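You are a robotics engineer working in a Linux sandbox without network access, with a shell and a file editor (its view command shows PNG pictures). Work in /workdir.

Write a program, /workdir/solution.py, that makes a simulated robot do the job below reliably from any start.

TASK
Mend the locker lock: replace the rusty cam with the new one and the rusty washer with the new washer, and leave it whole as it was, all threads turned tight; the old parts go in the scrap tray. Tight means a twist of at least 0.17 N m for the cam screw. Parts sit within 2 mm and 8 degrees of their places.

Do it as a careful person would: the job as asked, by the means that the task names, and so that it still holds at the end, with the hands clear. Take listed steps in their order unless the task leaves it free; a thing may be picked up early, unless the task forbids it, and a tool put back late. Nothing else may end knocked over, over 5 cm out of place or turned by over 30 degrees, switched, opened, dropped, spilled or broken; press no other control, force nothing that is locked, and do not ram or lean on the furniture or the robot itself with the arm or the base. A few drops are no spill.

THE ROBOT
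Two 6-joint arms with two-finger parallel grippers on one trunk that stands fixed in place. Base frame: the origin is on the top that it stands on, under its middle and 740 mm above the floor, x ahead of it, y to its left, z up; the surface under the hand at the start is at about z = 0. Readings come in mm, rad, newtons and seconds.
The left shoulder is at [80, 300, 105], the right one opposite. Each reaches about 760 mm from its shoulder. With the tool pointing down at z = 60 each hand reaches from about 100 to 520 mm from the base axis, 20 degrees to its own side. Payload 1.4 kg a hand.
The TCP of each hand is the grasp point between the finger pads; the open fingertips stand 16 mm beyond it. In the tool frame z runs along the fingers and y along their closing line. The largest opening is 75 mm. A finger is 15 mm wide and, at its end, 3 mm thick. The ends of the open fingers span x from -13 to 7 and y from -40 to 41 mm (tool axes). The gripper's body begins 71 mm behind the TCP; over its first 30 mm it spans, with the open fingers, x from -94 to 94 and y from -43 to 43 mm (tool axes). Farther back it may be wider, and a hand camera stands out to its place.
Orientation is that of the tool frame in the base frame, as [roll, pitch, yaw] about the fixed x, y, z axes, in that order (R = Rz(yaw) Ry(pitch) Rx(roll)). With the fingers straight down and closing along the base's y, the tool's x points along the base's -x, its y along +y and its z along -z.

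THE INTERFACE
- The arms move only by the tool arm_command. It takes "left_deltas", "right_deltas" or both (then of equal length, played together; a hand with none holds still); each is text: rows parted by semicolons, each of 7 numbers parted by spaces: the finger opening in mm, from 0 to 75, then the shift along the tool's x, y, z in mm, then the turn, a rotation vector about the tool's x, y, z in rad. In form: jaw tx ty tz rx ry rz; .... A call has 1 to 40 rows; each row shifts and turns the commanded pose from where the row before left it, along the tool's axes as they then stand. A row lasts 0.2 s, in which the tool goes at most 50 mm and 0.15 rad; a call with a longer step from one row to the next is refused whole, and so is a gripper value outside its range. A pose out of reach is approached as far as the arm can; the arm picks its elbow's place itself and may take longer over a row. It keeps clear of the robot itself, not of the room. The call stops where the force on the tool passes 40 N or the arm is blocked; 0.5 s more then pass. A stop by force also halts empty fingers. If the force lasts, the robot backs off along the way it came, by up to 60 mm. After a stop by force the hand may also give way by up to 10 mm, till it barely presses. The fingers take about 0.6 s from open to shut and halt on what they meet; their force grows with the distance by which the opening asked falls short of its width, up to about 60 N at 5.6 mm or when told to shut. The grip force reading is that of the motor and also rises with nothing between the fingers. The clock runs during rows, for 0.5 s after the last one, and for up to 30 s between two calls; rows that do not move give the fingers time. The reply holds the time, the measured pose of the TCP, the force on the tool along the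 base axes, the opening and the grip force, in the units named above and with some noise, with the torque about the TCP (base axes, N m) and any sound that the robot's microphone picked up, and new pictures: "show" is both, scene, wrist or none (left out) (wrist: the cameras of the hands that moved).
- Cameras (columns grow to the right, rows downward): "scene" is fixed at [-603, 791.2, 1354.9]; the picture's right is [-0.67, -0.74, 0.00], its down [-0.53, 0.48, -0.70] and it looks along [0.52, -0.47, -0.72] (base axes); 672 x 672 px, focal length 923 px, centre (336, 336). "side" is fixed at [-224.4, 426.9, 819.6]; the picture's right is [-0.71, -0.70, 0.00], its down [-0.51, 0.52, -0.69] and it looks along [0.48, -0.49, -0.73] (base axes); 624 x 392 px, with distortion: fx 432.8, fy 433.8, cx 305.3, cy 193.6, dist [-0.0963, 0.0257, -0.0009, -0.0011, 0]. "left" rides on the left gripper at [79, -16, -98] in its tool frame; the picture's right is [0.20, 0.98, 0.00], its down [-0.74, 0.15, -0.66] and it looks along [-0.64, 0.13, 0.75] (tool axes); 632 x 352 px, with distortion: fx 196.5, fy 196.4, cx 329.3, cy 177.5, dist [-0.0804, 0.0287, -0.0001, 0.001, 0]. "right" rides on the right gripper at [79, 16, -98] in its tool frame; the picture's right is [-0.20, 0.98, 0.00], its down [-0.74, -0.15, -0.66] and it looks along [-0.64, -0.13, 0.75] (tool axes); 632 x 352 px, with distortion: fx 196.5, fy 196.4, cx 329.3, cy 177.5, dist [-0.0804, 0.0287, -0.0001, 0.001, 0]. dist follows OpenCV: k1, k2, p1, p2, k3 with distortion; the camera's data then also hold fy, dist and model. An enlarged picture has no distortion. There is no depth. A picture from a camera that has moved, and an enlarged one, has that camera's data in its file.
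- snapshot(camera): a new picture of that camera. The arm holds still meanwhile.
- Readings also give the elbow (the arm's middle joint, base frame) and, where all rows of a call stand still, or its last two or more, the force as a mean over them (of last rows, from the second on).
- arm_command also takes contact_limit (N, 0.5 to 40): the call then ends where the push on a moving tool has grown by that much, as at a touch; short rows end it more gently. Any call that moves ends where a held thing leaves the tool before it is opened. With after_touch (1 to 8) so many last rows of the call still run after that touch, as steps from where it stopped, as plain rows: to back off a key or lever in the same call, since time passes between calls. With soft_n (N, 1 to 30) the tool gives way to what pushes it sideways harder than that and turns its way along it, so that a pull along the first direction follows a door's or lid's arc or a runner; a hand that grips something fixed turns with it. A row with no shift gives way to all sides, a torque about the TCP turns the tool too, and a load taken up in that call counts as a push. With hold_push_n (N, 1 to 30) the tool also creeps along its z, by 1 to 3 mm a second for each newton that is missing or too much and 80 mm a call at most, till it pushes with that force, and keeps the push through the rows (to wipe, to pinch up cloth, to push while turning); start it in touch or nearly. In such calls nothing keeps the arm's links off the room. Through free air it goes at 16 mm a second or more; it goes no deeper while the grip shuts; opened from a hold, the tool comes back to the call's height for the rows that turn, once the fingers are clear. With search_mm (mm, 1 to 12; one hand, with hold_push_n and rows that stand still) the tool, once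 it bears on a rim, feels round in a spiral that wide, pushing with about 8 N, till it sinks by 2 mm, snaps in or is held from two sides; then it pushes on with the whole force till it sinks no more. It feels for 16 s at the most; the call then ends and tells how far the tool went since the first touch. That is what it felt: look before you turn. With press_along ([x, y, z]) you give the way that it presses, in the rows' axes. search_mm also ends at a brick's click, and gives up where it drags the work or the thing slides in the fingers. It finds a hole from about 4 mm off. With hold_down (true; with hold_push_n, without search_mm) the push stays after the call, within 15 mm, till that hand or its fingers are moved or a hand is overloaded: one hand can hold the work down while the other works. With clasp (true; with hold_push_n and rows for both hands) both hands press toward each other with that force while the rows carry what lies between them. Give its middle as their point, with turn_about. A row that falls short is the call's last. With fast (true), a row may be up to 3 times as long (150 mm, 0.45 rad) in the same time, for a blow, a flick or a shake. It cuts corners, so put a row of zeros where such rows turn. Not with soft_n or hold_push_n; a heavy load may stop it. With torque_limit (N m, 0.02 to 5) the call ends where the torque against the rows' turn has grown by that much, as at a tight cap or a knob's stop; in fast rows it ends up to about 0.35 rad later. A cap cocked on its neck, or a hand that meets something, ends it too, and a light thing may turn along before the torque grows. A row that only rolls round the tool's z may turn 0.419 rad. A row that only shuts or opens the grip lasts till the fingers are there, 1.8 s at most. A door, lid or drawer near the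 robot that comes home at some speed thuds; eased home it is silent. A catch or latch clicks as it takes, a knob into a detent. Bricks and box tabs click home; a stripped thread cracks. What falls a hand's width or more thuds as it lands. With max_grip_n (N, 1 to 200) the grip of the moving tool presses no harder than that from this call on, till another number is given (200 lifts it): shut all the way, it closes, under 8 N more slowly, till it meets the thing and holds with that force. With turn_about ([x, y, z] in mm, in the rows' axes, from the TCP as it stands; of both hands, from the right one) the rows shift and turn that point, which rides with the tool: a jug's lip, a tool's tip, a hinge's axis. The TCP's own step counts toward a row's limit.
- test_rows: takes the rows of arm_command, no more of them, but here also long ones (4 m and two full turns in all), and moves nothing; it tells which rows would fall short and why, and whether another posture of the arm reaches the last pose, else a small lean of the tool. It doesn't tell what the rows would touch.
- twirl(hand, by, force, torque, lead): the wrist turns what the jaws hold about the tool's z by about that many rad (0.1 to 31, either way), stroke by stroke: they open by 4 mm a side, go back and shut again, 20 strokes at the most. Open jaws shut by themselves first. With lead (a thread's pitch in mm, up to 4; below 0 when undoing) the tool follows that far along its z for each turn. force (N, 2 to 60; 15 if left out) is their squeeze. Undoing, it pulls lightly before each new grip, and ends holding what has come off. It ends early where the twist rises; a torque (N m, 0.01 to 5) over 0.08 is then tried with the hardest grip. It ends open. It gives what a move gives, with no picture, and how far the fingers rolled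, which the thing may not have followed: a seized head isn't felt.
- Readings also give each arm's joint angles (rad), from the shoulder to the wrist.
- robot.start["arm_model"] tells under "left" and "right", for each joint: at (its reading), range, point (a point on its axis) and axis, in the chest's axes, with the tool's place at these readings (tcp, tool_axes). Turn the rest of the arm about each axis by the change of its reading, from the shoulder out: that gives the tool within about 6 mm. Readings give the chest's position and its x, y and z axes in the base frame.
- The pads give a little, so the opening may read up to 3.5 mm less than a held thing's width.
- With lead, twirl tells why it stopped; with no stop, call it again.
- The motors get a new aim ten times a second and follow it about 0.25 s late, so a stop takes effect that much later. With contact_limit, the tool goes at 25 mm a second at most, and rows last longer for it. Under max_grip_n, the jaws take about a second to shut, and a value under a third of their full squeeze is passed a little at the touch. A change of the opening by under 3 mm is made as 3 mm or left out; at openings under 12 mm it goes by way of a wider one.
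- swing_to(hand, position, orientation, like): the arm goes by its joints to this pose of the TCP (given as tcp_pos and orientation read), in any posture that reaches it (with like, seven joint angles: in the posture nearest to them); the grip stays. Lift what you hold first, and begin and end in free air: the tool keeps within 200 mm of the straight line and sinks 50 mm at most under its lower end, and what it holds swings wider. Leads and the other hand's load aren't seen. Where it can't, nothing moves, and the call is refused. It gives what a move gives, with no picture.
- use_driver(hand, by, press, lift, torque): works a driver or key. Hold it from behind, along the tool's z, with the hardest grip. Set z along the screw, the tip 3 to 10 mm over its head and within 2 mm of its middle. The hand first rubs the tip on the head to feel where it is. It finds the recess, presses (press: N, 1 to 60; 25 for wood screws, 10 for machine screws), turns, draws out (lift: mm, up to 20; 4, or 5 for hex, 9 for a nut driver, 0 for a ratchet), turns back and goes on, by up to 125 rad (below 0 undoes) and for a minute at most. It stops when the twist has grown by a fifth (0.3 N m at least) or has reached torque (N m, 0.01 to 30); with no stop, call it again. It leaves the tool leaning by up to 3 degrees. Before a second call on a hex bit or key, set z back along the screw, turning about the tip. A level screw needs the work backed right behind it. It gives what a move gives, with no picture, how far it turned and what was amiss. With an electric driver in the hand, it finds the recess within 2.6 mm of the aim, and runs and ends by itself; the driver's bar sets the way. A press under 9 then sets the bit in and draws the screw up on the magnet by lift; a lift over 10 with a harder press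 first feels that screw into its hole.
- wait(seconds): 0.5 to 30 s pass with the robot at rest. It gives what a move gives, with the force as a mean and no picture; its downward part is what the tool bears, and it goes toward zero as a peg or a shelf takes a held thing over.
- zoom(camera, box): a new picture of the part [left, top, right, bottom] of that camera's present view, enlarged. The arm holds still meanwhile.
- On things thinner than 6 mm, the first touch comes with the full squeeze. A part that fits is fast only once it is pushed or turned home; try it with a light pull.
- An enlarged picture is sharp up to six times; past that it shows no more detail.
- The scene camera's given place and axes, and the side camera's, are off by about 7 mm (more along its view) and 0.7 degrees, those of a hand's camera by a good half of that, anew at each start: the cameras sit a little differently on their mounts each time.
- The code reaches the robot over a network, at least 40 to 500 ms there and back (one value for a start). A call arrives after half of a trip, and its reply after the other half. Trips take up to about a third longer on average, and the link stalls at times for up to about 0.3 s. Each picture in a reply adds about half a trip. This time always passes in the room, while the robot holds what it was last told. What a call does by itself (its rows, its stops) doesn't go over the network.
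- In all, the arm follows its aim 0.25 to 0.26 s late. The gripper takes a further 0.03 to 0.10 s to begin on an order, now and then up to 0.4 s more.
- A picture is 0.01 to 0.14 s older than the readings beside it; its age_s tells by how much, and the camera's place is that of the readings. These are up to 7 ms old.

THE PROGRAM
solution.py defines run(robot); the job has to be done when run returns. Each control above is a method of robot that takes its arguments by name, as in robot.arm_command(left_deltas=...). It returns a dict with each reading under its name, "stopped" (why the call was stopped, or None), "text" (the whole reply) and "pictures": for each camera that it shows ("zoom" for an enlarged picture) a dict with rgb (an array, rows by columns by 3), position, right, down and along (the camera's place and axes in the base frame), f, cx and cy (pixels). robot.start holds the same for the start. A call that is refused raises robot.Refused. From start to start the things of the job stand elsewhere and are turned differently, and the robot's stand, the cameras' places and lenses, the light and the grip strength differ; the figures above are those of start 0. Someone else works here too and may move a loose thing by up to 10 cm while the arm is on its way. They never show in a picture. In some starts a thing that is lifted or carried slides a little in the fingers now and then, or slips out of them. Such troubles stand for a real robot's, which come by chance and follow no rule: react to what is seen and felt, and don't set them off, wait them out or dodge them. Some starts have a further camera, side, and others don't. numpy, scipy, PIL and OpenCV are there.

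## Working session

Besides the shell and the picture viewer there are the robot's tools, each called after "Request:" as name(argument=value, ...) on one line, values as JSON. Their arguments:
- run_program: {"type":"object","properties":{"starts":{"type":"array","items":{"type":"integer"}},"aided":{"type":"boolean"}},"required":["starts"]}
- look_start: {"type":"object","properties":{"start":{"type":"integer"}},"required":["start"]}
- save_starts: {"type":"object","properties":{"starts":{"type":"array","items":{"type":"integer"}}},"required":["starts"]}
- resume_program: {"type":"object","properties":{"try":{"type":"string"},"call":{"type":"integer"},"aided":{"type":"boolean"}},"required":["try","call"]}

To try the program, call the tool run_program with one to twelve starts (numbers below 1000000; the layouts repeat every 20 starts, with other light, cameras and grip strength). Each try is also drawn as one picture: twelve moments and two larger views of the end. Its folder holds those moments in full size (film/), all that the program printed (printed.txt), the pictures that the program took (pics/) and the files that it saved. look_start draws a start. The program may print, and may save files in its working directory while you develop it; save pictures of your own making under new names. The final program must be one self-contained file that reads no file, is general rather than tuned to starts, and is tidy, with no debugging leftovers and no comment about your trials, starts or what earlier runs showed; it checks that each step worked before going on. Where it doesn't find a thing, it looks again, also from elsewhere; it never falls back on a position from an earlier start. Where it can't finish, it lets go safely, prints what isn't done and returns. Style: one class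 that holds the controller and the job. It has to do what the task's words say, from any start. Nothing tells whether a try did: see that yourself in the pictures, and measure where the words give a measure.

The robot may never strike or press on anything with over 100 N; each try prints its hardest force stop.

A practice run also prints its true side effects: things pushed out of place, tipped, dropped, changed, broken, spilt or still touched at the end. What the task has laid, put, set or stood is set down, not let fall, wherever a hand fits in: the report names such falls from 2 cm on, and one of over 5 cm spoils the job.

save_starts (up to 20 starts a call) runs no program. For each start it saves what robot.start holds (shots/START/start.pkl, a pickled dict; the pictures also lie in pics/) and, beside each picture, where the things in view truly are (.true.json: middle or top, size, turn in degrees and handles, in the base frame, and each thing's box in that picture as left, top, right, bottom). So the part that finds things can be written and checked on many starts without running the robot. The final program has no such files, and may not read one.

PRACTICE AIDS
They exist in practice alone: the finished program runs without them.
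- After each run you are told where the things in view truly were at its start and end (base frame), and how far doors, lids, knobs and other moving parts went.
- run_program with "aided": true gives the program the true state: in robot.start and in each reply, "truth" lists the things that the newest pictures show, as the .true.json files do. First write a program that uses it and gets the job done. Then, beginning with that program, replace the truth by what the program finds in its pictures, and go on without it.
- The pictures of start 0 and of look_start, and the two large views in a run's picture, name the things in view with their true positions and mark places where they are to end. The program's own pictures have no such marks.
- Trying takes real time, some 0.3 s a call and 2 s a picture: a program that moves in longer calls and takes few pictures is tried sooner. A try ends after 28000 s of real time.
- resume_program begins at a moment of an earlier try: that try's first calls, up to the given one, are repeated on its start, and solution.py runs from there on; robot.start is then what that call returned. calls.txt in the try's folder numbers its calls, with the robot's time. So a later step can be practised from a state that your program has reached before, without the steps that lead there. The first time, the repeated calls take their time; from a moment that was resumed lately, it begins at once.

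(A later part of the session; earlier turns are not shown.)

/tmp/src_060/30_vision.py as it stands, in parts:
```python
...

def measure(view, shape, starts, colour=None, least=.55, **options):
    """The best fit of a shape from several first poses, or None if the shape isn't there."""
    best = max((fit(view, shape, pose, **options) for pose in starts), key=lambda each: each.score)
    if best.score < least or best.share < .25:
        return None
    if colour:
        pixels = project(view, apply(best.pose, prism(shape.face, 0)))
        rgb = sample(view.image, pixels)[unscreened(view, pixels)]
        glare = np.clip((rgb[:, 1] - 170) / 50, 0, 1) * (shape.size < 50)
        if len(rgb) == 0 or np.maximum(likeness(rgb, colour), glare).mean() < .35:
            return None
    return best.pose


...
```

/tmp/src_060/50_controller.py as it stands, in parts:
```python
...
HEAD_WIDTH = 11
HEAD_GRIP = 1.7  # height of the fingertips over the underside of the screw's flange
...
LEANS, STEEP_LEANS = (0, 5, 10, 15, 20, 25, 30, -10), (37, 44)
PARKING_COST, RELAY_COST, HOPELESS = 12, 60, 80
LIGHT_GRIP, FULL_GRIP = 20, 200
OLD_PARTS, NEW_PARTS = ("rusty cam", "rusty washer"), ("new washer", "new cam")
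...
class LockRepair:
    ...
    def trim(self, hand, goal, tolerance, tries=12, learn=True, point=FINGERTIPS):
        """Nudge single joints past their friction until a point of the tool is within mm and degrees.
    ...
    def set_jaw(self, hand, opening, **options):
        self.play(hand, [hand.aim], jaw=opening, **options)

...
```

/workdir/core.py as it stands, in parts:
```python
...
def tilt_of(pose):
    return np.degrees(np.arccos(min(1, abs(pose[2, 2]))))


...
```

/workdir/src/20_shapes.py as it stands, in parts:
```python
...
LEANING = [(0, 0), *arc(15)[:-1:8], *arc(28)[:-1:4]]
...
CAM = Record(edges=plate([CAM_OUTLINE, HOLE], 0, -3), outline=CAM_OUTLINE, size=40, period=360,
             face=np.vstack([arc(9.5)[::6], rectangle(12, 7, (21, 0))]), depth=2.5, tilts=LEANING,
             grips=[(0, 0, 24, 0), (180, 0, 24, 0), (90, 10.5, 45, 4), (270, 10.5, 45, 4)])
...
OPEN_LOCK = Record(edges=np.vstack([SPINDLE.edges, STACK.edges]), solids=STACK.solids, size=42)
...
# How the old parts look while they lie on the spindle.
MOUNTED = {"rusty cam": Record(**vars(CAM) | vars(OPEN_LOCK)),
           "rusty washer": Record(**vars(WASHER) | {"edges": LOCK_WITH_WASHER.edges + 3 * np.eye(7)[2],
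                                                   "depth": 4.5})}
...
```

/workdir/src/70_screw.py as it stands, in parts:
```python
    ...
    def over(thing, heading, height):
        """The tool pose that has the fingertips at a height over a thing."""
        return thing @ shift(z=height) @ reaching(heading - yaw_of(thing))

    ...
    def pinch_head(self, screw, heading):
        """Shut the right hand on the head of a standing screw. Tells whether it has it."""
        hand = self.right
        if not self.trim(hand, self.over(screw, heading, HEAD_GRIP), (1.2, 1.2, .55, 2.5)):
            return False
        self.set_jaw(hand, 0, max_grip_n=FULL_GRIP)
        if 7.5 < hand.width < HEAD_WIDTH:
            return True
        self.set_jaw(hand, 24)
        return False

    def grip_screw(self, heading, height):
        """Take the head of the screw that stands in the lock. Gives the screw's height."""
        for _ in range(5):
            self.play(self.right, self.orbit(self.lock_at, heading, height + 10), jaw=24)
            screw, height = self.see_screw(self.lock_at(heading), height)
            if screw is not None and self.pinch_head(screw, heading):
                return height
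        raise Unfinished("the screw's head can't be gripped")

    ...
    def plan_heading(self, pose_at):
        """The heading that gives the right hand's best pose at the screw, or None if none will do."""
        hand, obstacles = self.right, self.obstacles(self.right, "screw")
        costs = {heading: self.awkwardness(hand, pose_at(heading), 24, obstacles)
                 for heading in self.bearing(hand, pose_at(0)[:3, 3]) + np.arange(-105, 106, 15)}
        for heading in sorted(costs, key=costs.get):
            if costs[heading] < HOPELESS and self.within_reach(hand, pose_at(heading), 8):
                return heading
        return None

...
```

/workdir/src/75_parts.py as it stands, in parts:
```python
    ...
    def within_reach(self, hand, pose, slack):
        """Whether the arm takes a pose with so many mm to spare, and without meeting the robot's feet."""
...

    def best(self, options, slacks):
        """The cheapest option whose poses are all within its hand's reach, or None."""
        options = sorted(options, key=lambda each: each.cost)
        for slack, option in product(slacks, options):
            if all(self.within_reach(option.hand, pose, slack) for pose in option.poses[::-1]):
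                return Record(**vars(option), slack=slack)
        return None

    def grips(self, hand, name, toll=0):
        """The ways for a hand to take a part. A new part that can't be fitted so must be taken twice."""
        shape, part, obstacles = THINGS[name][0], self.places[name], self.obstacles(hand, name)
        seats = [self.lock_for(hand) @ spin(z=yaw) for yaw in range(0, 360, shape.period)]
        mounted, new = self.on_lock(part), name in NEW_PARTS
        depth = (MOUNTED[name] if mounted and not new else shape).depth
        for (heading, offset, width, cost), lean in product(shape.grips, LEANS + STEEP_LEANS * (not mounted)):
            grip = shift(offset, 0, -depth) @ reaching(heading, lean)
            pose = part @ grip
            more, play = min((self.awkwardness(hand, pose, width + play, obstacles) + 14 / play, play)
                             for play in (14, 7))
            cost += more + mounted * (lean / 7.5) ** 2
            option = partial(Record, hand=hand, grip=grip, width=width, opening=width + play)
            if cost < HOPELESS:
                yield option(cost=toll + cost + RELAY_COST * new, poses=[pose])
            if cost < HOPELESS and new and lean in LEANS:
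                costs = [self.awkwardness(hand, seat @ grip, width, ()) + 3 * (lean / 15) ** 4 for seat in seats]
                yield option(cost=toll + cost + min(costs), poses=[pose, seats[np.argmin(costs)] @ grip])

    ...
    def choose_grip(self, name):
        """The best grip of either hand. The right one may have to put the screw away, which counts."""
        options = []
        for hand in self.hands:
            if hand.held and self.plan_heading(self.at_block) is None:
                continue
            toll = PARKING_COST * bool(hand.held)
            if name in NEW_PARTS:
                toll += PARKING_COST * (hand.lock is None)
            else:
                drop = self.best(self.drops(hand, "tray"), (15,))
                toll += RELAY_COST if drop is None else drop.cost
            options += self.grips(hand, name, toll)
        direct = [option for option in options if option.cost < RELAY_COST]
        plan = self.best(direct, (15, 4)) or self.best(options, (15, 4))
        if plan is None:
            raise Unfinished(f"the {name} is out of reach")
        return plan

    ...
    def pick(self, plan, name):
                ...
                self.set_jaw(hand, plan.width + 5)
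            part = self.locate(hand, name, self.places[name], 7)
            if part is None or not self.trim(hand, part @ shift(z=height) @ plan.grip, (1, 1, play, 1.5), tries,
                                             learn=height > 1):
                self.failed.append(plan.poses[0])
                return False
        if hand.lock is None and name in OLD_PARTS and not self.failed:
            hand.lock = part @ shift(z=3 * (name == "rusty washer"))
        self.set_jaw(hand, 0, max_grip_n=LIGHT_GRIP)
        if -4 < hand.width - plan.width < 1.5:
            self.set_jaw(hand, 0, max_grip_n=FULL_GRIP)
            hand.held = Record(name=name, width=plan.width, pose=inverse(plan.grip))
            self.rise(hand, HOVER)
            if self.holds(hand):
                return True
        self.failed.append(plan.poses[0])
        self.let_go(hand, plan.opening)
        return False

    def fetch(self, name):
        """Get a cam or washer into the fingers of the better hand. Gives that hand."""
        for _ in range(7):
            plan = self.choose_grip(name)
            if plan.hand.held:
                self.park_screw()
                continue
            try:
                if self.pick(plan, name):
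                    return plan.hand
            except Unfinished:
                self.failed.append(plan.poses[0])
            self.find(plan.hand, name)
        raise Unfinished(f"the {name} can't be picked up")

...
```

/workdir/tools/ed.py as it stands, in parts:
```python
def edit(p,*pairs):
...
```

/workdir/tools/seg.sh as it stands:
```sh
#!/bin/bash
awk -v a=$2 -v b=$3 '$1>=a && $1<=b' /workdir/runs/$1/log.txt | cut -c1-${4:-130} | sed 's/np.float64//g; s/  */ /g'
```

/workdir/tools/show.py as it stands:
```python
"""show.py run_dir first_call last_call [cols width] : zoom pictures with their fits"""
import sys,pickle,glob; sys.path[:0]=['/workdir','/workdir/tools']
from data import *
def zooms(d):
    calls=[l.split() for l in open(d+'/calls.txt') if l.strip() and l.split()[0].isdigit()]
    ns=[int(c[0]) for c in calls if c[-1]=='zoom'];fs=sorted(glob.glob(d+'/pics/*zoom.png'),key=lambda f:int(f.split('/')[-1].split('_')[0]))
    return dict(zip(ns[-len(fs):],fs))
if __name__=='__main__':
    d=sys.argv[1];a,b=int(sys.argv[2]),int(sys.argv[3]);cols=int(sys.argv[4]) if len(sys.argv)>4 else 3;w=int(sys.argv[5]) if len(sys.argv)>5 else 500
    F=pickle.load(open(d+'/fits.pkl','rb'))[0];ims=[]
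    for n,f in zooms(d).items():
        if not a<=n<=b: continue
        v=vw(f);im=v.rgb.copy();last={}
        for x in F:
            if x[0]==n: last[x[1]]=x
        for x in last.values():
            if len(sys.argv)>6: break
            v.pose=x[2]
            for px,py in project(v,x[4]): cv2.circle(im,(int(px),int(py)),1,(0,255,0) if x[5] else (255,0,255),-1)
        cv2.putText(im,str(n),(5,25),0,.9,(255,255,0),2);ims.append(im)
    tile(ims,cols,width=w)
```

```bash
cd /workdir && cat tools/dev.py; ls runs | tail -20; cat /tmp/plan.py
```

```text
import sys,pickle,glob,os,traceback; sys.path.insert(0,'/workdir')
import core
from core import *
np.set_printoptions(precision=2,suppress=True,linewidth=200)
LOG=open('log.txt','w')
def log(*a): print(*a,file=LOG,flush=True)
class Counted:
    def __init__(s,robot,n=0): s.r=robot;s.n=n;s.start=robot.start;s.Refused=robot.Refused;s.last=robot.start;s.truth={}
    def __getattr__(s,name):
        f=getattr(s.r,name)
        def call(**kw):
            r=f(**kw);s.n+=1
            if 'time_s' in r: s.last=r
            for t in r.get('truth',[]): s.truth[t['name']]=t
            if r.get('stopped'): log(s.n,'STOP',r['stopped'][:110])
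            for l in r.get('text','').split('\n'):
                if 'sound' in l or 'heard' in l or 'out of reach' in l: log(s.n,'SOUND',l[:170])
            return r
        return call
NAMES={id(v):k for k,v in vars(core).items() if isinstance(v,Record)}
FITS=[];CUR=[None]
_measure=core.measure
def measure(view,shape,starts,colour=None,least=.55,**o):
    got=[];_fit=core.fit
    def fit(*a,**k): got.append(_fit(*a,**k));return got[-1]
    core.fit=fit
    try: r=_measure(view,shape,starts,colour,least,**o)
    finally: core.fit=_fit
    b=max(got,key=lambda f:f.score);J=CUR[0];n=NAMES.get(id(shape),'?')
    FITS.append((view.n,n,view.pose,b.pose,apply(b.pose,shown_edges(view,shape,b.pose)[:,:3]),r is not None))
    log(view.n,'  fit',n,'OK' if r is not None else 'NO',f'{b.score:.2f} {b.share:.2f}',b.pose[:3,3],f'yaw {yaw_of(b.pose):.1f}',np.degrees(b.pose[:2,2]).round(1))
    return r
core.measure=measure
class Dev(LockRepair):
    def __init__(s,robot,resume=None):
        CUR[0]=s;s.nudges=[]
        if resume is None: super().__init__(Counted(robot))
        else:
            d=pickle.load(open(resume,'rb'));n=d.pop('n');s.__dict__.update(d);s.robot=Counted(robot,n);s.nudges=[]
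            for h in s.hands: h.limits=np.array(pickle.load(open('/workdir/shots/0/start.pkl','rb'))['arm_model'][h.name]['range'])[JOINTS]+(.015,-.015)
    def mark(s,name):
        d={k:v for k,v in s.__dict__.items() if k not in('robot','nudges')};d['n']=s.robot.n
        pickle.dump(d,open(name+'.pkl','wb'));log(s.robot.n,'MARK',name,s.robot.last['time_s'])
    def look(s,*a,**k):
        v=super().look(*a,**k);v.n=s.robot.n;return v
    def nudge(s,hand,step,learn=True):
        q=hand.joints;b=hand.breakaway.copy();r=super().nudge(hand,step,learn);s.nudges.append((hand.name,step,hand.joints-q,b,learn));return r
    def trim(s,hand,goal,*a,**k):
        n=s.robot.n;P=k.get('point',FINGERTIPS);e0=s.miss(hand.pose@P,goal@P);r=super().trim(hand,goal,*a,**k);e=s.miss(hand.pose@P,goal@P)
        if k.get('tries',1)==0: return r
        log(s.robot.n,'  trim',r,s.robot.n-n,e0[:3].round(1),'->',e[:3],np.degrees(e[3:]).round(1));return r
    def say(s,*a):
        log(s.robot.n,*a)
    def true(s,*names):
        return [(n,s.robot.truth[n]['centre'],s.robot.truth[n]['yaw'],s.robot.truth[n]['tilt']) for n in names if n in s.robot.truth]
    def done(s): pickle.dump((FITS,s.nudges),open('fits.pkl','wb'))
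def traced(name):
    def f(s,*a,**k):
        r=getattr(LockRepair,name)(s,*a,**k)
        log(s.robot.n,name,[x if isinstance(x,(str,int)) else round(x,2) if isinstance(x,float) else getattr(x,'name','.') for x in a],'->',r if isinstance(r,(str,bool,float,int,np.bool_)) else '','w',s.left.width,s.right.width,'t',s.robot.last['time_s']);return r
    setattr(Dev,name,f)
for n in ('calibrate','map_lock','pick','lay_down','let_go','seat','lower_screw','start_thread','screw_in','tighten','find','regain','survey','pinch_head','upend','withdraw','in_tray'): traced(n)
def marked(name):
    def f(s,*a):
        r=getattr(LockRepair,name)(s,*a);s.mark('_'.join([name,*a]).replace(' ','_'));return r
    setattr(Dev,name,f)
for n in ('get_ready','unscrew','scrap','fit_new','park_screw','take_screw','start_thread'): marked(n)
def twist(s,turn,*a,**k):
    h=s.right;r=LockRepair.twist(s,turn,*a,**k)
    log(s.robot.n,'  twist',turn,k,'did',round(r.turned,1),'rise',round(r.rise,1),'w',h.width,s.robot.last['right_ft_torque'][2],s.robot.last['right_grasp_force'],'RESISTED' if r.resisted else '');return r
Dev.twist=twist
def see_screw(s,*a):
    r=LockRepair.see_screw(s,*a);log(s.robot.n,'  screw height',round(r[1],2),s.true('cam screw','new cam'));return r
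Dev.see_screw=see_screw
def follow_hole(s,shape,g):
    r=LockRepair.follow_hole(s,shape,g);h=s.right;f=r@spin(z=s.heading(h,h.pose)-yaw_of(r));log(s.robot.n,'  tip',(inverse(f)@h.pose@h.held.pose@SCREW_TIP)[:3,3].round(1));return r
Dev.follow_hole=follow_hole
def steer_on(s,hand,lock):
    n=s.robot.n;s.steer=[];s._lock=lock;LockRepair.steer_on(s,hand,lock);s._lock=None
    log(s.robot.n,'  steer',(s.robot.n-n+1)//2,' '.join(s.steer),'z',round((inverse(lock)@hand.pose@hand.held.pose)[2,3],1),s.true(hand.held.name))
Dev.steer_on=steer_on
_search=core.search
def search(view,shape,guess,*a,**k):
    r=_search(view,shape,guess,*a,**k);J=CUR[0]
    if shape is SPINDLE and getattr(J,'_lock',None) is not None:
        h=[h for h in J.hands if h.held and h.held.name!='screw'][0];p=h.pose@h.held.pose
        J.steer.append('none' if r is None else '%.1f,%.1f,%.1f'%(*(inverse(r@spin(z=J.heading(h,h.pose)-yaw_of(r)))@p)[:2,3],(inverse(J._lock)@p)[2,3]))
    return r
core.search=search
def press_home(s,hand,depth):
    ys=[];_play=s.play
    def play(*a,**k): r=_play(*a,**k);ys.append(round(yaw_of(hand.pose),1));return r
    s.play=play
    try: r=LockRepair.press_home(s,hand,depth)
    finally: del s.play
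    log(s.robot.n,'press_home',r,ys,s.true(hand.held.name),s.robot.last[hand.name+'_wrist_force'],'t',s.robot.last['time_s']);return r
Dev.press_home=press_home
def best(s,options,slacks):
    p=LockRepair.best(s,options,slacks)
    if p is None or hasattr(p,'grip'): log(s.robot.n,'  plan',p and f"{p.hand.name} cost {p.cost:.1f} h{wrap(yaw_of(p.grip)+180)%360:.0f} l{tilt_of(p.grip):.0f} open {p.opening} slack {p.slack}")
    return p
Dev.best=best
_sr=core.search_red
def search_red(view,shape,guess):
    r=_sr(view,shape,guess);log(view.n,'  red',None if r is None else (r[:3,3].round(1),round(yaw_of(r))))
    p=guess if r is None else r;FITS.append((view.n,'TRAY',view.pose,p,apply(p,shown_edges(view,shape,p)[:,:3]),r is not None));return r
core.search_red=search_red
_U=core.Unfinished
_U.__init__=lambda s,*a:(Exception.__init__(s,*a),log('UNFINISHED',*a,[f.name for f in traceback.extract_stack()[-8:-1]]))[0]
def go(robot,body,resume=None):
    J=Dev(robot,resume)
    try: body(J)
    except Exception: print(traceback.format_exc()[-700:])
    finally: J.done()
053_start79
054_start79
055_start79
056_start79
057_start79
058_start79
059_start79
060_start81
060_start82
060_start83
060_start84
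060_start85
060_start86
060_start87
060_start89
060_start90
060_start91
060_start93
060_start96
061_start81
import sys,json,pickle,time; sys.path[:0]=['/workdir','/workdir/tools']
from core import *
from multiprocessing import Pool
def one(s):
    L={}
    for c in ('scene','side','left','right'):
        try:
            for t in json.load(open(f'/workdir/shots/{s}/pics/000_{c}.true.json'))['things']: L[t['name']]=t
        except FileNotFoundError: pass
    n=[0]
    def tr(**k): n[0]+=1;return {'text':'ok'}
    J=LockRepair(Record(start=pickle.load(open(f'/workdir/shots/{s}/start.pkl','rb')),test_rows=tr))
    P=lambda n,dy,z:shift(*L[n]['centre'][:2],z)@spin(z=L[n]['yaw']+dy)
    lock=shift(*(L['cam screw']['centre'][:2] if 'cam screw' in L else (300,-90)),60)@spin(z=90)
    J.places={'lock':lock,'rusty cam':lock,'rusty washer':lock@shift(z=-3),'tray':P('red scrap tray',0,30),'board':P('spares board',180,8),'new cam':P('new cam',180,19)@shift(-10.5),'new washer':P('new washer',0,L['new washer']['centre'][2]+1.5)}
    if s==7: J.places['new washer']=shift(*J.places['new washer'][:3,3])@spin(y=-17)
    o=f'{s:2d}';t=time.process_time();J.right.held=True;J.right.lock=lock
    for nm in ('rusty cam','rusty washer','new washer','new cam'):
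        p=J.choose_grip(nm)
        o+=f" | {p.hand.name[0]}{p.cost:4.0f} h{wrap(yaw_of(p.grip)+180)%360:3.0f} l{tilt_of(p.grip):2.0f}{'n' if p.opening-p.width<9 else ' '} s{p.slack:2d}"
        if p.hand is J.right: J.right.held=None
        p.hand.lock=lock
    hb=J.plan_head(J.block())
    return o+f' {time.process_time()-t:.0f}s n{n[0]} block {hb and round(hb)}'
if __name__=='__main__':
    for o in Pool(2).map(one,range(20)): print(o)
```

```bash
cd /workdir && grep -a "press_home\|steer" runs/060_start*/log.txt | cut -c1-260 | sed 's/runs.060_start//; s/.log.txt//; s/np.float64//g' | head -70
```

```text
81:284   steer 14 none none 0.2,0.0,3.8 0.1,0.2,3.7 0.0,0.0,3.6 -0.1,0.0,3.3 -0.2,-0.1,3.3 -0.2,0.1,3.2 -0.2,0.2,3.3 -1.1,0.0,2.4 -1.0,0.2,2.4 -1.0,0.2,2.2 -0.6,0.3,2.4 -0.7,0.2,2.3 z 2.2 []
81:289 press_home True [(161.6), (153.1), (168.6), (165.1)] [] [0.5, -3.4, 6.5] t 567.1
81:349   steer 14 none none none none none none none none none none none none none none z 2.0 []
81:354 press_home False [(86.4), (77.0), (95.5), (89.9)] [] [-1.6, 0.4, 5.6] t 653.6
81:391   steer 14 none none none none none none none none none none none none none none z 2.7 []
81:396 press_home False [(86.0), (76.3), (95.4), (90.4)] [] [-0.8, 0.0, 7.9] t 699.7
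81:434   steer 14 none -0.9,-1.6,4.7 none none none none none none none none none none none none z 1.8 []
81:439 press_home False [(90.9), (80.7), (100.5), (95.0)] [] [-2.7, 2.4, 3.9] t 749.0
81:475   steer 14 none none 0.2,-1.3,2.5 none none 0.3,-1.3,2.3 0.4,-1.3,2.4 none none none none none none none z 2.1 []
81:480 press_home False [(89.9), (79.3), (99.6), (93.5)] [] [-2.0, 2.2, 3.5] t 791.3
81:517   steer 14 -1.3,-1.7,4.8 none none none none none none none none none none none none none z 1.4 []
81:522 press_home False [(90.1), (78.5), (99.8), (93.7)] [] [-2.7, 1.4, 2.3] t 838.8
81:555   steer 14 none none none none none none none none none none none none none none z 1.9 []
81:560 press_home False [(92.8), (81.8), (103.2), (96.0)] [] [-2.1, 2.9, 2.0] t 877.3
81:631   steer 14 none none none none none none none none none none none none none none z 2.1 []
81:636 press_home False [(87.1), (77.7), (96.2), (91.4)] [] [-1.9, 1.2, 7.0] t 977.0
81:673   steer 14 -1.0,1.3,4.3 none none none none none none none none none none none none none z 2.1 []
81:678 press_home False [(87.4), (77.1), (97.1), (91.7)] [] [-1.5, 0.6, 5.7] t 1024.7
81:717   steer 14 none none none none none none none none none none none none none none z 1.7 []
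81:722 press_home False [(91.6), (81.0), (101.4), (95.6)] [] [-1.3, 0.4, 2.0] t 1075.3
81:759   steer 14 -0.7,-1.8,2.2 -0.5,-1.2,2.2 -0.4,-1.4,2.3 none none none none none none none none none none none z 1.8 []
81:764 press_home False [(91.3), (79.9), (102.4), (94.8)] [] [-1.9, 1.6, 1.5] t 1119.6
81:800   steer 14 none none none none none none none none none none none none none none z 1.8 []
81:805 press_home False [(92.0), (81.2), (101.7), (95.1)] [] [-2.9, 1.1, 3.1] t 1165.0
81:838   steer 14 none none none none none none none none none none none none none none z 1.6 []
81:843 press_home False [(92.3), (81.6), (101.8), (95.7)] [] [-1.5, 1.3, 2.2] t 1203.5
81:914   steer 14 none none none none none none none none none none none none none none z 2.2 []
81:919 press_home False [(88.2), (78.6), (97.1), (92.2)] [] [-1.7, -0.3, 3.5] t 1303.0
81:956   steer 14 none none none none none none none none none none none none none none z 3.0 []
81:961 press_home False [(89.3), (79.4), (98.6), (93.7)] [] [-1.2, 0.5, 7.1] t 1349.3
81:998   steer 14 none none none none 0.2,1.1,1.8 0.1,-1.7,1.9 none 0.4,-1.4,2.3 none none none none none none z 1.3 []
81:1003 press_home False [(89.7), (79.3), (99.2), (93.5)] [] [-2.6, 3.2, 1.2] t 1397.4
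81:1039   steer 14 none none none none none none none none none none none none none none z 3.5 []
81:1044 press_home False [(89.2), (78.5), (98.9), (93.0)] [] [-1.2, 1.8, 3.2] t 1439.8
81:1081   steer 14 none none none none none none none none none none none none none none z 1.6 []
81:1086 press_home False [(89.3), (78.3), (99.1), (92.8)] [] [-2.2, 2.1, 2.3] t 1486.5
81:1119   steer 14 none none none none none none none none none none none none none none z 1.8 []
81:1124 press_home False [(90.0), (78.1), (99.8), (93.5)] [] [-1.9, 2.6, 2.5] t 1525.6
81:1217   steer 6 -2.2,-2.1,2.4 -2.1,-1.9,2.2 2.5,1.1,4.3 -1.0,-0.3,2.3 -0.7,0.2,1.6 z 0.2 []
81:1222 press_home True [(-93.6), (-101.5), (-86.0), (-89.5)] [] [-1.3, -1.6, 5.6] t 1669.3
83:298   steer 14 -2.0,-0.3,3.3 none 0.7,0.1,4.6 none 0.5,0.5,4.7 0.4,0.4,4.7 -0.5,-0.1,4.0 -0.4,0.2,2.8 -0.4,0.0,2.7 -0.8,-0.3,2.3 -0.5,0.0,2.2 -0.5,-0.2,2.1 -0.6,-0.3,2.1 -0.7,-0.3,2.0 z 2.4 []
83:303 press_home True [(91.2), (82.9), (98.4), (95.2)] [] [-0.9, -0.9, 5.3] t 560.0
83:360   steer 14 0.8,1.1,5.1 0.6,0.5,5.2 -1.0,0.2,4.5 none none -0.2,1.0,4.2 none 0.7,1.2,4.4 none 0.2,0.8,4.3 none -2.3,0.5,3.8 1.0,-0.6,3.7 none z 4.0 []
83:365 press_home False [(90.8), (81.4), (99.8), (95.2)] [] [-1.6, -0.5, 9.0] t 638.0
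83:402   steer 14 -1.2,0.5,3.4 -1.2,0.3,3.3 -0.4,0.3,3.5 0.2,0.4,3.5 none -0.2,1.2,3.6 -0.3,0.6,3.6 -0.3,0.4,3.4 -0.1,0.0,3.0 -0.3,-0.1,3.0 0.5,0.4,3.0 -0.9,-0.3,1.9 -0.7,-0.1,1.9 -0.5,-0.0,1.9 z 2.2 []
83:407 press_home True [(92.0), (83.8), (100.1), (96.1)] [] [-0.8, -2.5, 7.4] t 682.3
84:295   steer 3 -0.5,-0.3,3.0 -0.3,-0.0,2.6 -0.4,-0.1,2.7 z 2.7 []
84:300 press_home True [(177.5), (169.8), (-175.1), (-177.9)] [] [0.0, -0.5, 10.9] t 586.6
84:362   steer 3 -0.2,-0.5,2.8 0.1,0.1,2.0 -0.1,0.1,2.0 z 2.0 []
84:367 press_home True [(176.9), (169.5), (-175.3), (-179.0)] [] [1.2, -0.1, 8.8] t 697.8
85:291   steer 10 3.6,1.4,2.9 none 3.9,1.5,2.9 3.8,1.4,3.0 2.8,0.9,2.7 2.7,0.9,2.7 2.5,0.8,2.8 2.4,0.7,2.7 0.3,0.1,2.7 -0.4,0.1,1.5 z 1.5 []
85:296 press_home True [(-176.8), (175.0), (-169.5), (-173.1)] [] [-1.8, -1.0, 4.0] t 484.3
85:394   steer 4 1.1,-2.0,2.1 0.8,-1.4,2.3 0.1,-0.7,1.6 z -0.2 []
85:399 press_home True [(-87.9), (-96.5), (-80.4), (-83.9)] [] [-0.8, 0.2, 6.4] t 617.0
87:331   steer 14 none none none none none none none none none none 1.2,1.0,2.9 1.0,0.1,2.8 0.9,0.1,2.4 none z 5.6 []
87:336 press_home False [(152.3), (142.8), (161.3), (156.0)] [] [1.9, -2.0, 5.7] t 566.2
87:350   steer 4 none 1.5,1.3,2.6 -0.3,0.3,1.5 -0.1,0.1,1.3 z 1.3 []
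87:355 press_home False [(152.0), (144.1), (158.9), (155.4)] [] [0.1, -0.1, 0.9] t 587.9
87:380   steer 9 none -0.1,0.4,2.7 -0.8,0.3,2.1 none 1.6,-0.1,3.1 1.1,-0.8,3.0 -0.4,-0.2,2.2 -0.6,-0.1,1.6 z -0.7 []
87:385 press_home True [(149.2), (141.8), (156.5), (153.0)] [] [1.2, -2.8, 6.1] t 621.3
89:262   steer 8 -1.0,0.6,3.2 0.2,-0.1,3.0 0.1,-0.0,3.0 0.2,-0.0,3.0 0.1,-0.1,2.8 -0.0,0.1,2.9 -0.0,-0.0,2.8 -0.1,-0.0,2.7 z 2.7 []
89:267 press_home True [(133.6), (125.4), (140.9), (137.1)] [] [0.9, -2.7, 5.8] t 505.4
89:325   steer 14 -1.0,0.2,3.2 -0.8,0.2,3.2 none 0.4,-0.3,5.8 0.2,0.1,5.6 -0.1,0.2,5.6 2.0,2.2,5.6 none none -0.7,-0.7,5.5 1.9,1.9,5.5 none -1.0,-0.9,5.3 none z 5.8 []
89:330 press_home True [(91.9), (82.5), (100.0), (95.9)] [] [-1.7, 0.3, 5.9] t 585.3
90:251   steer 14 2.4,0.4,4.3 1.8,-0.2,4.3 -0.9,0.3,3.2 -0.9,0.1,3.1 -0.6,0.3,2.7 -0.7,0.3,2.5 -0.7,0.3,2.6 -0.7,0.3,2.5 -0.7,0.2,2.5 -0.6,0.1,2.4 -0.7,0.1,2.2 -0.7,0.2,2.2 -0.7,0.1,2.3 none z 4.4 []
90:256 press_home False [(176.5), (167.0), (-174.4), (-179.4)] [] [-1.5, 1.5, 1.7] t 530.3
90:280   steer 8 2.2,0.0,3.8 -1.0,-0.5,2.7 -0.6,-0.4,2.2 -0.9,-0.2,0.9 -0.9,-0.2,0.9 -0.9,-0.2,0.8 -0.9,-0.2,0.8 z 0.2 []
90:285 press_home True [(178.0), (170.0), (-174.7), (-178.6)] [] [-1.0, -0.2, 1.1] t 567.4
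90:332   steer 6 -1.6,-0.2,2.2 -0.4,0.3,2.0 -0.5,0.2,2.0 -1.3,-0.1,0.9 -1.3,-0.1,1.0 z -0.1 []
90:337 press_home True [(91.7), (82.9), (99.7), (96.0)] [] [-0.1, -2.1, 6.9] t 651.6
```

```bash
cd /workdir && cat tools/load.py tools/pick.py; ls -t /tmp/*.py | head -8; cat $(ls -t /tmp/*.py | head -1)
```

```text
import sys,pickle,types,glob; sys.path[:0]=['/workdir','/workdir/tools']
from core import *
np.set_printoptions(precision=1,suppress=True,linewidth=200)
class U(pickle.Unpickler):
    def find_class(s,m,n):
        try: return super().find_class(m,n)
        except Exception: return types.SimpleNamespace
def load(run,mark):
    J=LockRepair.__new__(LockRepair);J.__dict__.update(U(open(f'/workdir/runs/{run}/{mark}.pkl','rb')).load())
    J.robot=Record(test_rows=lambda **k:{'text':'ok'});return J
def gaps(J,hand,pose,opening,name):
    points=apply(pose,hand_points(opening));o=[]
    for i,(into,half,radius) in enumerate(J.obstacles(hand,name)):
        local=apply(into,points);beside=np.linalg.norm(np.maximum(np.abs(local[:,:2])-half,0),axis=1)-radius
        inside=np.minimum((np.abs(local[:,:2])-half).max(1),0);g=np.maximum(beside+inside,local[:,2])
        if g.min()<2: o.append((i,round(g.min(),1),hand_points(opening)[g.argmin()].round().tolist()))
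    return o
"""pick.py run cols width n n n ... : chosen zoom pictures with their fits"""
import sys,pickle; sys.path[:0]=['/workdir','/workdir/tools']
from data import *
from show import zooms
d='/workdir/runs/'+sys.argv[1];F=pickle.load(open(d+'/fits.pkl','rb'))[0];Z=zooms(d);ims=[]
for n in map(int,sys.argv[4:]):
    v=vw(Z[n]);im=v.rgb.copy();last={}
    for x in F:
        if x[0]==n: last[x[1]]=x
    for x in last.values():
        v.pose=x[2]
        for px,py in project(v,x[4])[::2]: cv2.circle(im,(int(px),int(py)),1,(0,255,0) if x[5] else (255,0,255),-1)
    cv2.putText(im,str(n),(5,25),0,.9,(255,255,0),2);ims.append(im)
tile(ims,int(sys.argv[2]),width=int(sys.argv[3]))
/tmp/t.py
/tmp/t3.py
/tmp/t2.py
/tmp/body2.py
/tmp/e3.py
/tmp/body.py
/tmp/e2.py
/tmp/e1.py
import sys; sys.path.insert(0,'/workdir/tools')
from load import *
import core
J=load('060_start87','fit_new_new_washer')
F=pickle.load(open('/workdir/runs/060_start87/fits.pkl','rb'))[0]
J.places['new cam']=[f for f in F if f[0]==427 and f[5]][-1][3];J.places['board']=[f for f in F if f[0]<427 and f[5] and f[1]=='BOARD'][-1][3]
core.HOPELESS=1e9
for h in J.hands:
    o=sorted([x for x in J.grips(h,'new cam') if len(x.poses)==1],key=lambda x:x.cost)
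    for p in o[:6]: print(h.name,round(p.cost-60),f"h{wrap(yaw_of(p.grip)+180)%360:.0f} l{tilt_of(p.grip):.0f}",p.opening,J.within_reach(h,p.poses[0],4),[(a,float(b)) for a,b,c in gaps(J,h,p.poses[0],p.opening,'new cam')])
```

```bash
cd /workdir && cat /tmp/t3.py; echo ----; cat /tmp/t2.py; cat tools/data.py | head -40; python3 tools/pick.py 060_start81 3 1500 322 330 344 408 452 470
```

```text
import sys,re; sys.path[:0]=['/workdir','/workdir/tools']
from load import *
from data import vw
from show import zooms
import core
def one(run):
    d='/workdir/runs/'+run;F=pickle.load(open(d+'/fits.pkl','rb'))[0];Z=zooms(d);out=[]
    try: J=load(run,'get_ready')
    except Exception: return run
    h=J.right
    for f in [f for f in F if f[1] in('HELD_SCREW','LOOSE_SCREW') and f[5] and (f[1]=='HELD_SCREW' or run<'050')][:8]:
        v=vw(Z[f[0]]);v.pose=f[2];tool=v.pose@inverse(h.mount)
        v.screens=[silhouette(v,apply(tool,s),4) for s in finger_solids(9)]
        b=max((fit(v,LOOSE_SCREW,f[3]@shift(z=z),slack=(2,2,2,3,6,.01),reach=.6) for z in(-1.5,-.7,0,.7,1.5)),key=lambda x:x.score)
        t=apply(inverse(b.pose)@tool,(1.4,0,16))
        out.append('%d z%.1f x%.1f (%.2f)'%(f[0],t[2],np.hypot(*t[:2]),b.score))
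    return run+' '+'; '.join(out)
from multiprocessing import Pool
for o in Pool(2).map(one,[x.split('/')[-1] for x in sorted(glob.glob('/workdir/runs/060_*')+glob.glob('/workdir/runs/049_*'))]): print(o)
----
import sys,re; sys.path[:0]=['/workdir','/workdir/tools']
from load import *
from data import vw
from show import zooms
import core
def one(run):
    d='/workdir/runs/'+run;F=pickle.load(open(d+'/fits.pkl','rb'))[0];Z=zooms(d);J=load(run,'get_ready');out=[]
    ns=sorted({f[0] for f in F if f[1]=='SPINDLE'}&{f[0] for f in F if f[1]=='CAM'})[:22]
    for n in ns:
        cam=[f for f in F if f[0]==n and f[1]=='CAM'][-1];sp=[f for f in F if f[0]==n and f[1]=='SPINDLE'][-1]
        lock=[f for f in F if f[0]<n and f[1]=='LOCK_WITH_WASHER' and f[5]][-1][3]
        v=vw(Z[n]);v.pose=cam[2];part=cam[3]
        hand=min(J.hands,key=lambda h:np.linalg.norm(apply(v.pose@inverse(h.mount),(1.4,0,15))[:3]-part[:3,3])+5*abs((inverse(part)@v.pose@inverse(h.mount))[0,1]))
        tool=v.pose@inverse(hand.mount)
        v.screens=[silhouette(v,apply(tool,s),4) for s in finger_solids(22.3)]+[plate_screen(v,part,CAM_OUTLINE)]
        h=(inverse(lock)@part)[2,3];end=lock@shift(z=h-ON_SPINDLE)
        got=[];_f=core.fit
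        def fit(*a,**k): got.append(_f(*a,**k));return got[-1]
        core.fit=fit
        r=core.search(v,LOCK_WITH_WASHER,end,4,yaws=(0,),heights=(0,),least=.5,slack=(3,3,.01,.01,.01,1.5));core.fit=_f
        b=max(got,key=lambda f:f.score)
        out.append('%d h%.1f %s|%s %.2f/%.2f'%(n,h,(inverse(sp[3])@part)[:2,3].round(1) if sp[5] else '-',(inverse(b.pose)@part)[:2,3].round(1),b.score,b.share))
    return run+'\n  '+'; '.join(out)
from multiprocessing import Pool
for o in Pool(2).map(one,[x.split('/')[-1] for x in sorted(glob.glob('/workdir/runs/060_*'))]): print(o)
import sys,json,glob,pickle; sys.path[:0]=['/workdir','/workdir/tools']
import numpy as np,cv2
from util import load,save
import core
from core import *
def shots(run='019',starts=range(10)):
    out=[]
    for s in starts:
        d=f'/workdir/runs/{run}_start{s}'
        L=json.load(open(f'/workdir/shots/{s}/pics/000_scene.true.json'))['things']
        for c in ('side','left','right'): L+=json.load(open(f'/workdir/shots/{s}/pics/000_{c}.true.json'))['things']
        truth={t['name']:t for t in L}
        for f,(tag,h,T,w) in zip(sorted(glob.glob(d+'/pics/*zoom.png')),json.load(open(d+'/tags.json'))):
            out.append(Record(start=s,file=f,tag=tag,hand=h,pose=np.array(T),width=w,truth=truth))
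    return out
def vw(f):
    p=load(f);v=make_view(p,camera_pose(p));v.rgb=p['rgb'];return v
def tile(ims,cols,name='pics/a.png',width=None):
    if width: ims=[cv2.resize(i,(width,i.shape[0]*width//i.shape[1]),interpolation=cv2.INTER_AREA) for i in ims]
    H=max(i.shape[0] for i in ims);W=max(i.shape[1] for i in ims);R=-(-len(ims)//cols)
    o=np.zeros((R*H,cols*W,3),np.uint8)
    for k,i in enumerate(ims): o[k//cols*H:k//cols*H+i.shape[0],k%cols*W:k%cols*W+i.shape[1]]=i
    save(o,'/workdir/'+name)
def overlay(v,items,k=2,crop=None):
    im=cv2.resize(v.rgb,None,fx=k,fy=k,interpolation=cv2.INTER_CUBIC)
    for (sh,T),c in zip(items,[(0,255,0),(255,0,255),(0,255,255),(255,255,0)]):
        for x,y in project(v,apply(T,shown_edges(v,sh,T)[:,:3])): cv2.circle(im,(int(x*k),int(y*k)),1,c,-1)
    if crop is not None:
        x,y=(project(v,crop[0])*k).astype(int);r=int(crop[1]*k*v.focal/np.linalg.norm(crop[0]-v.pose[:3,3]))
        im=cv2.resize(np.pad(im,((r,r),(r,r),(0,0)))[max(y,0):y+2*r,max(x,0):x+2*r],(480,480))
    return imTraceback (most recent call last):
  File "/workdir/tools/pick.py", line 7, in <module>
    v=vw(Z[n]);im=v.rgb.copy();last={}
         ~^^^
KeyError: 408
```

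View /workdir/pics/a.png

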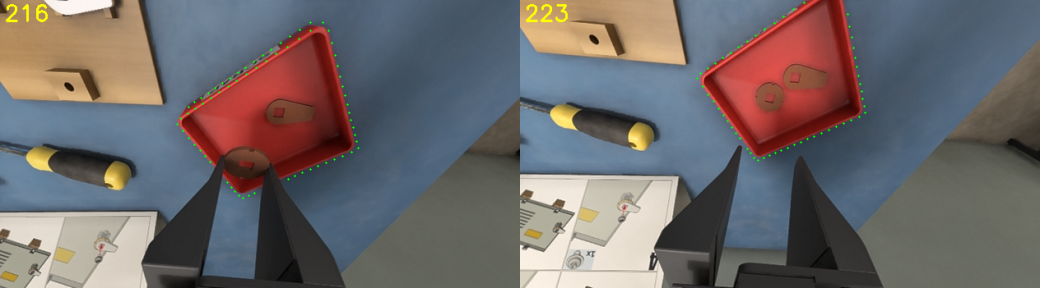

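```bash
cd /workdir && cat > /tmp/e4.py <<'EOF'
import sys; sys.path.insert(0,'/workdir/tools')
from ed import edit
edit('src/20_shapes.py',
 ("depth=2.5, tilts=LEANING","depth=3, tilts=LEANING"),
 ('Record(**vars(CAM) | vars(OPEN_LOCK)),','Record(**vars(CAM) | vars(OPEN_LOCK) | {"depth": 3.3}),'))
edit('src/50_controller.py',
 ("LIGHT_GRIP, FULL_GRIP = 20, 200","PLATE_GRIP, FULL_GRIP = 25, 200  # N; a hard squeeze can shoot a plate out of the fingertips"),
 ("PARKING_COST, RELAY_COST, HOPELESS = 12, 60, 80","PARKING_COST, RELAY_COST, HOPELESS = 12, 60, 250"))
edit('src/30_vision.py',
 ("def measure(view, shape, starts, colour=None, least=.55, **options):","def measure(view, shape, starts, colour=None, least=.55, share=.25, **options):"),
 ("best.share < .25","best.share < share"))
edit('src/70_screw.py',
 ("            if costs[heading] < HOPELESS and self.within_reach(hand, pose_at(heading), 8):",
  "            pose = pose_at(heading)\n            if (tilt_of(pose) < 15 or costs[heading] < RELAY_COST) and self.within_reach(hand, pose, 8):"),
 (('        if not self.trim(hand, self.over(screw, heading, HEAD_GRIP)','    def grip_screw'),
 '''        for higher in (0, .8):
            if not self.trim(hand, self.over(screw, heading, HEAD_GRIP + higher), (1.2, 1.2, .55, 2.5)):
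                break
            self.set_jaw(hand, 0, max_grip_n=FULL_GRIP)
            width = hand.width
            if 7.5 < width < HEAD_WIDTH:
                return True
            self.set_jaw(hand, 24)
            if width < HEAD_WIDTH:
                break
        return False

'''))
edit('src/75_parts.py',
 (('    def best(self','    def grips'),'''    def best(self, options, slacks):
        """The cheapest option whose poses are all within its hand's reach, or None.

        Among options of a like cost, those with reach to spare go first.
        """
        for slack, option in sorted(product(slacks, options),
                                    key=lambda each: (each[1].cost // RELAY_COST, -each[0], each[1].cost)):
            if all(self.within_reach(option.hand, pose, slack) for pose in option.poses[::-1]):
                return Record(**vars(option), slack=slack)
        return None

'''),
 ("        depth = (MOUNTED[name] if mounted and not new else shape).depth\n",
  "        depth = (MOUNTED[name] if mounted and not new else shape).depth + 1.2 * (tilt_of(part) > 10)\n"),
 ("""        direct = [option for option in options if option.cost < RELAY_COST]
        plan = self.best(direct, (15, 4)) or self.best(options, (15, 4))
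""","""        plan = self.best(options, (15, 4))
"""),
 ("""LIGHT_GRIP)
        if -4 < hand.width - plan.width < 1.5:
            self.set_jaw(hand, 0, max_grip_n=FULL_GRIP)
""","""PLATE_GRIP)
        if -4 < hand.width - plan.width < 1.5:
"""),
 ("for _ in range(7):\n            plan = self.choose_grip","for _ in range(10):\n            plan = self.choose_grip"))
EOF
python3 /tmp/e4.py && ./build.sh && grep -an "fit " runs/060_start81/log.txt | awk '$1>0' | sed -n '1,0p'; tools/seg.sh 060_start81 300 356 110 | head -70
```

```text
1:3   fit ? OK 0.84 1.00 [213.28 181.82 137.17] yaw 169.6 [ 0.1 -1.4]
301 trim True 2 [ 1.9 1.5 -11.7] -> [ 0.1 -0.92 -0.65] [-1.5 -1.2 0.4]
302 fit CAM OK 0.95 0.72 [195.05 117.4 19.63] yaw 67.6 [-0.6 1.4]
305 trim True 3 [ 1.2 -0.6 -7.3] -> [ 0.52 -0.22 -0.03] [-2. -1.6 0.6]
307 fit CAM OK 0.94 0.69 [194.66 117.14 19.77] yaw 67.5 [-0.6 1.4]
309 trim True 2 [ 1.8 -0.6 -0.7] -> [0.22 0.17 0.09] [-1.7 -1.6 0.4]
312 pick ['.', 'new cam'] -> True w 22.2 8.9 t 604.0
315 fit CAM NO 0.71 0.63 [275.6 -89.68 101.89] yaw 84.9 [-3.2 -2.7]
315 fit CAM OK 0.92 0.64 [275.8 -90.66 100.51] yaw 83.7 [-2.2 2.2]
315 fit LOCK_WITH_WASHER OK 0.83 0.64 [302.17 -96.72 64.53] yaw 85.6 [-1. 1.4]
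320 trim True 4 [ 1.3 -2.3 -2.9] -> [ 0.32 -0.44 0.78] [-0.6 -0.2 0. ]
321 trim True 1 [ 0.4 -0.5 -1.7] -> [ 0.67 -0.31 -1.32] [-0.6 -0.2 0.1]
322 fit CAM OK 0.90 0.64 [300.13 -96.71 68.9 ] yaw 85.4 [-0.4 0.8]
322 fit SPINDLE NO 0.93 0.12 [301.17 -92.44 66.13] yaw 85.6 [-1. 1.4]
323 trim True 1 [ 2. 0.1 -1. ] -> [-0.63 -0.63 -0.58] [-0.8 0. 0.9]
324 fit CAM OK 0.90 0.64 [301.42 -96.12 68.85] yaw 84.7 [-0.9 0.6]
324 fit SPINDLE NO 0.30 0.30 [301.9 -95.94 66.08] yaw 85.6 [-1. 1.4]
325 trim True 1 [ 0.8 -0.5 -1. ] -> [-1.03 -0.59 -0.68] [-0.8 0.1 1.2]
326 fit CAM OK 0.89 0.64 [301.96 -96.3 68.93] yaw 84.3 [-1. 0.6]
326 fit SPINDLE NO 0.41 0.30 [299.78 -99.35 66.14] yaw 85.6 [-1. 1.4]
327 trim True 1 [ 0.3 -0.3 -1. ] -> [-0.9 -0.71 -0.62] [-0.8 -0. 1.1]
328 fit CAM OK 0.89 0.64 [301.92 -96.39 68.91] yaw 84.4 [-0.9 0.7]
328 fit SPINDLE NO 0.48 0.33 [302.54 -94.82 66.1 ] yaw 85.5 [-1. 1.4]
329 trim True 1 [ 0.3 -0.3 -1. ] -> [-1.09 -0.79 -0.24] [-0.8 -0.1 1.2]
330 fit CAM OK 0.88 0.64 [301.91 -96.47 68.52] yaw 84.4 [-0.9 0.7]
330 fit SPINDLE NO 0.39 0.36 [302.09 -95.32 65.7 ] yaw 85.5 [-1. 1.4]
331 trim True 1 [ 0.3 -0.2 -1. ] -> [-2.14 -0.14 -0.31] [-0.6 0.2 1.2]
332 fit CAM OK 0.88 0.64 [303.03 -96.67 68.24] yaw 84.3 [-1. 0.8]
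332 fit SPINDLE NO 0.47 0.33 [303.37 -95.15 65.4 ] yaw 85.6 [-1. 1.4]
333 trim True 1 [-0.8 0. -1.1] -> [-1.63 -0.28 -0.66] [-0.6 -0. 0.5]
334 fit CAM OK 0.89 0.64 [302.73 -96.58 67.98] yaw 85.0 [-0.9 0.8]
334 fit SPINDLE NO 0.36 0.38 [303.51 -95.05 65.15] yaw 85.6 [-1. 1.4]
335 trim True 1 [-0.6 -0.1 -1.1] -> [-1.51 -0.57 -0.29] [-0.6 -0.2 0.1]
336 fit CAM OK 0.89 0.64 [302.22 -96.82 67.37] yaw 85.4 [-0.8 0.7]
336 fit SPINDLE NO 0.40 0.39 [303.16 -96.95 64.58] yaw 85.5 [-1. 1.4]
337 trim True 1 [-0.1 0.1 -1. ] -> [-1.68 -0.9 -0.8 ] [-0.7 -0.2 -0. ]
338 fit CAM OK 0.89 0.64 [302.49 -96.31 67.22] yaw 85.6 [-0.7 0.8]
338 fit SPINDLE NO 0.36 0.43 [302.28 -95.45 64.39] yaw 85.8 [-1. 1.4]
339 trim True 1 [-0.4 -0.4 -1. ] -> [-1.15 -0.56 -0.92] [-0.6 -0.4 -0.2]
340 fit CAM OK 0.90 0.64 [301.76 -96.47 67.43] yaw 85.8 [-0.5 0.8]
340 fit SPINDLE NO 0.46 0.41 [301.51 -95.45 64.6 ] yaw 85.5 [-1. 1.4]
341 trim True 1 [ 0.4 -0.2 -1. ] -> [-1.66 -0.67 -0.62] [-0.6 -0.3 0.2]
342 fit CAM OK 0.90 0.64 [302.52 -96.64 67.25] yaw 85.4 [-0.6 0.8]
342 fit SPINDLE NO 0.42 0.37 [302.89 -95.76 64.42] yaw 85.6 [-1. 1.4]
343 trim True 1 [-0.4 -0. -1.1] -> [-1.34 -0.65 -0.62] [-0.5 -0.4 0.1]
344 fit CAM OK 0.90 0.64 [302.34 -96.56 67.13] yaw 85.4 [-0.6 0.8]
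344 fit SPINDLE NO 0.39 0.45 [303.88 -96.24 64.33] yaw 85.5 [-1. 1.4]
345 trim True 1 [-0.2 -0.1 -1. ] -> [-0.57 0.01 -0.66] [-0.5 -0.6 0.4]
346 fit CAM OK 0.90 0.64 [301.29 -97.26 66.99] yaw 85.2 [-0.3 1. ]
346 fit SPINDLE NO 0.39 0.42 [301.13 -96.34 64.17] yaw 85.6 [-1. 1.4]
347 trim True 1 [ 0.9 0.6 -1.1] -> [-0.82 0.05 -0.66] [-0.5 -0.3 0.7]
348 fit CAM OK 0.89 0.64 [301.69 -96.94 66.96] yaw 84.9 [-0.6 0.9]
348 fit SPINDLE NO 0.46 0.30 [301.66 -96.56 64.15] yaw 85.6 [-1. 1.4]
349 trim True 1 [ 0.5 0.2 -1.1] -> [-1.03 0.02 -0.59] [-0.6 -0.2 1. ]
349 steer 14 none none none none none none none none none none none none none none z 2.0 []
354 fit CAM NO 0.53 0.65 [302.31 -98.87 66.42] yaw 88.1 [-1.3 1.9]
354 fit CAM OK 0.88 0.65 [ 302.4 -100.29 65.95] yaw 87.8 [-1.1 -1.4]
354 fit BORE NO 0.24 1.00 [302.13 -99.01 65.98] yaw 87.8 [-1.1 -1.4]
354 press_home False [(86.4), (77.0), (95.5), (89.9)] [] [-1.6, 0.4, 5
```

```bash
cd /workdir && python3 tools/pick.py 060_start81 3 520 315 322 330 344 354 383
```

```text
Traceback (most recent call last):
  File "/workdir/tools/pick.py", line 7, in <module>
    v=vw(Z[n]);im=v.rgb.copy();last={}
         ~^^^
KeyError: 383
```

View /workdir/pics/a.png

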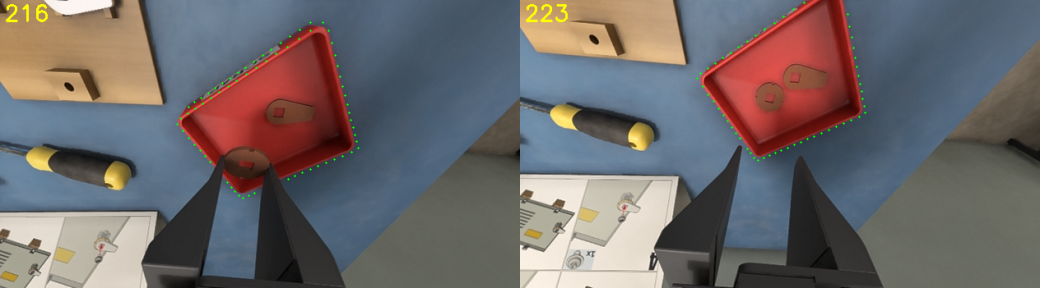

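```bash
cd /workdir && python3 tools/pick.py 060_start81 2 632 315 322 344 354
```

```text
(no output)
```

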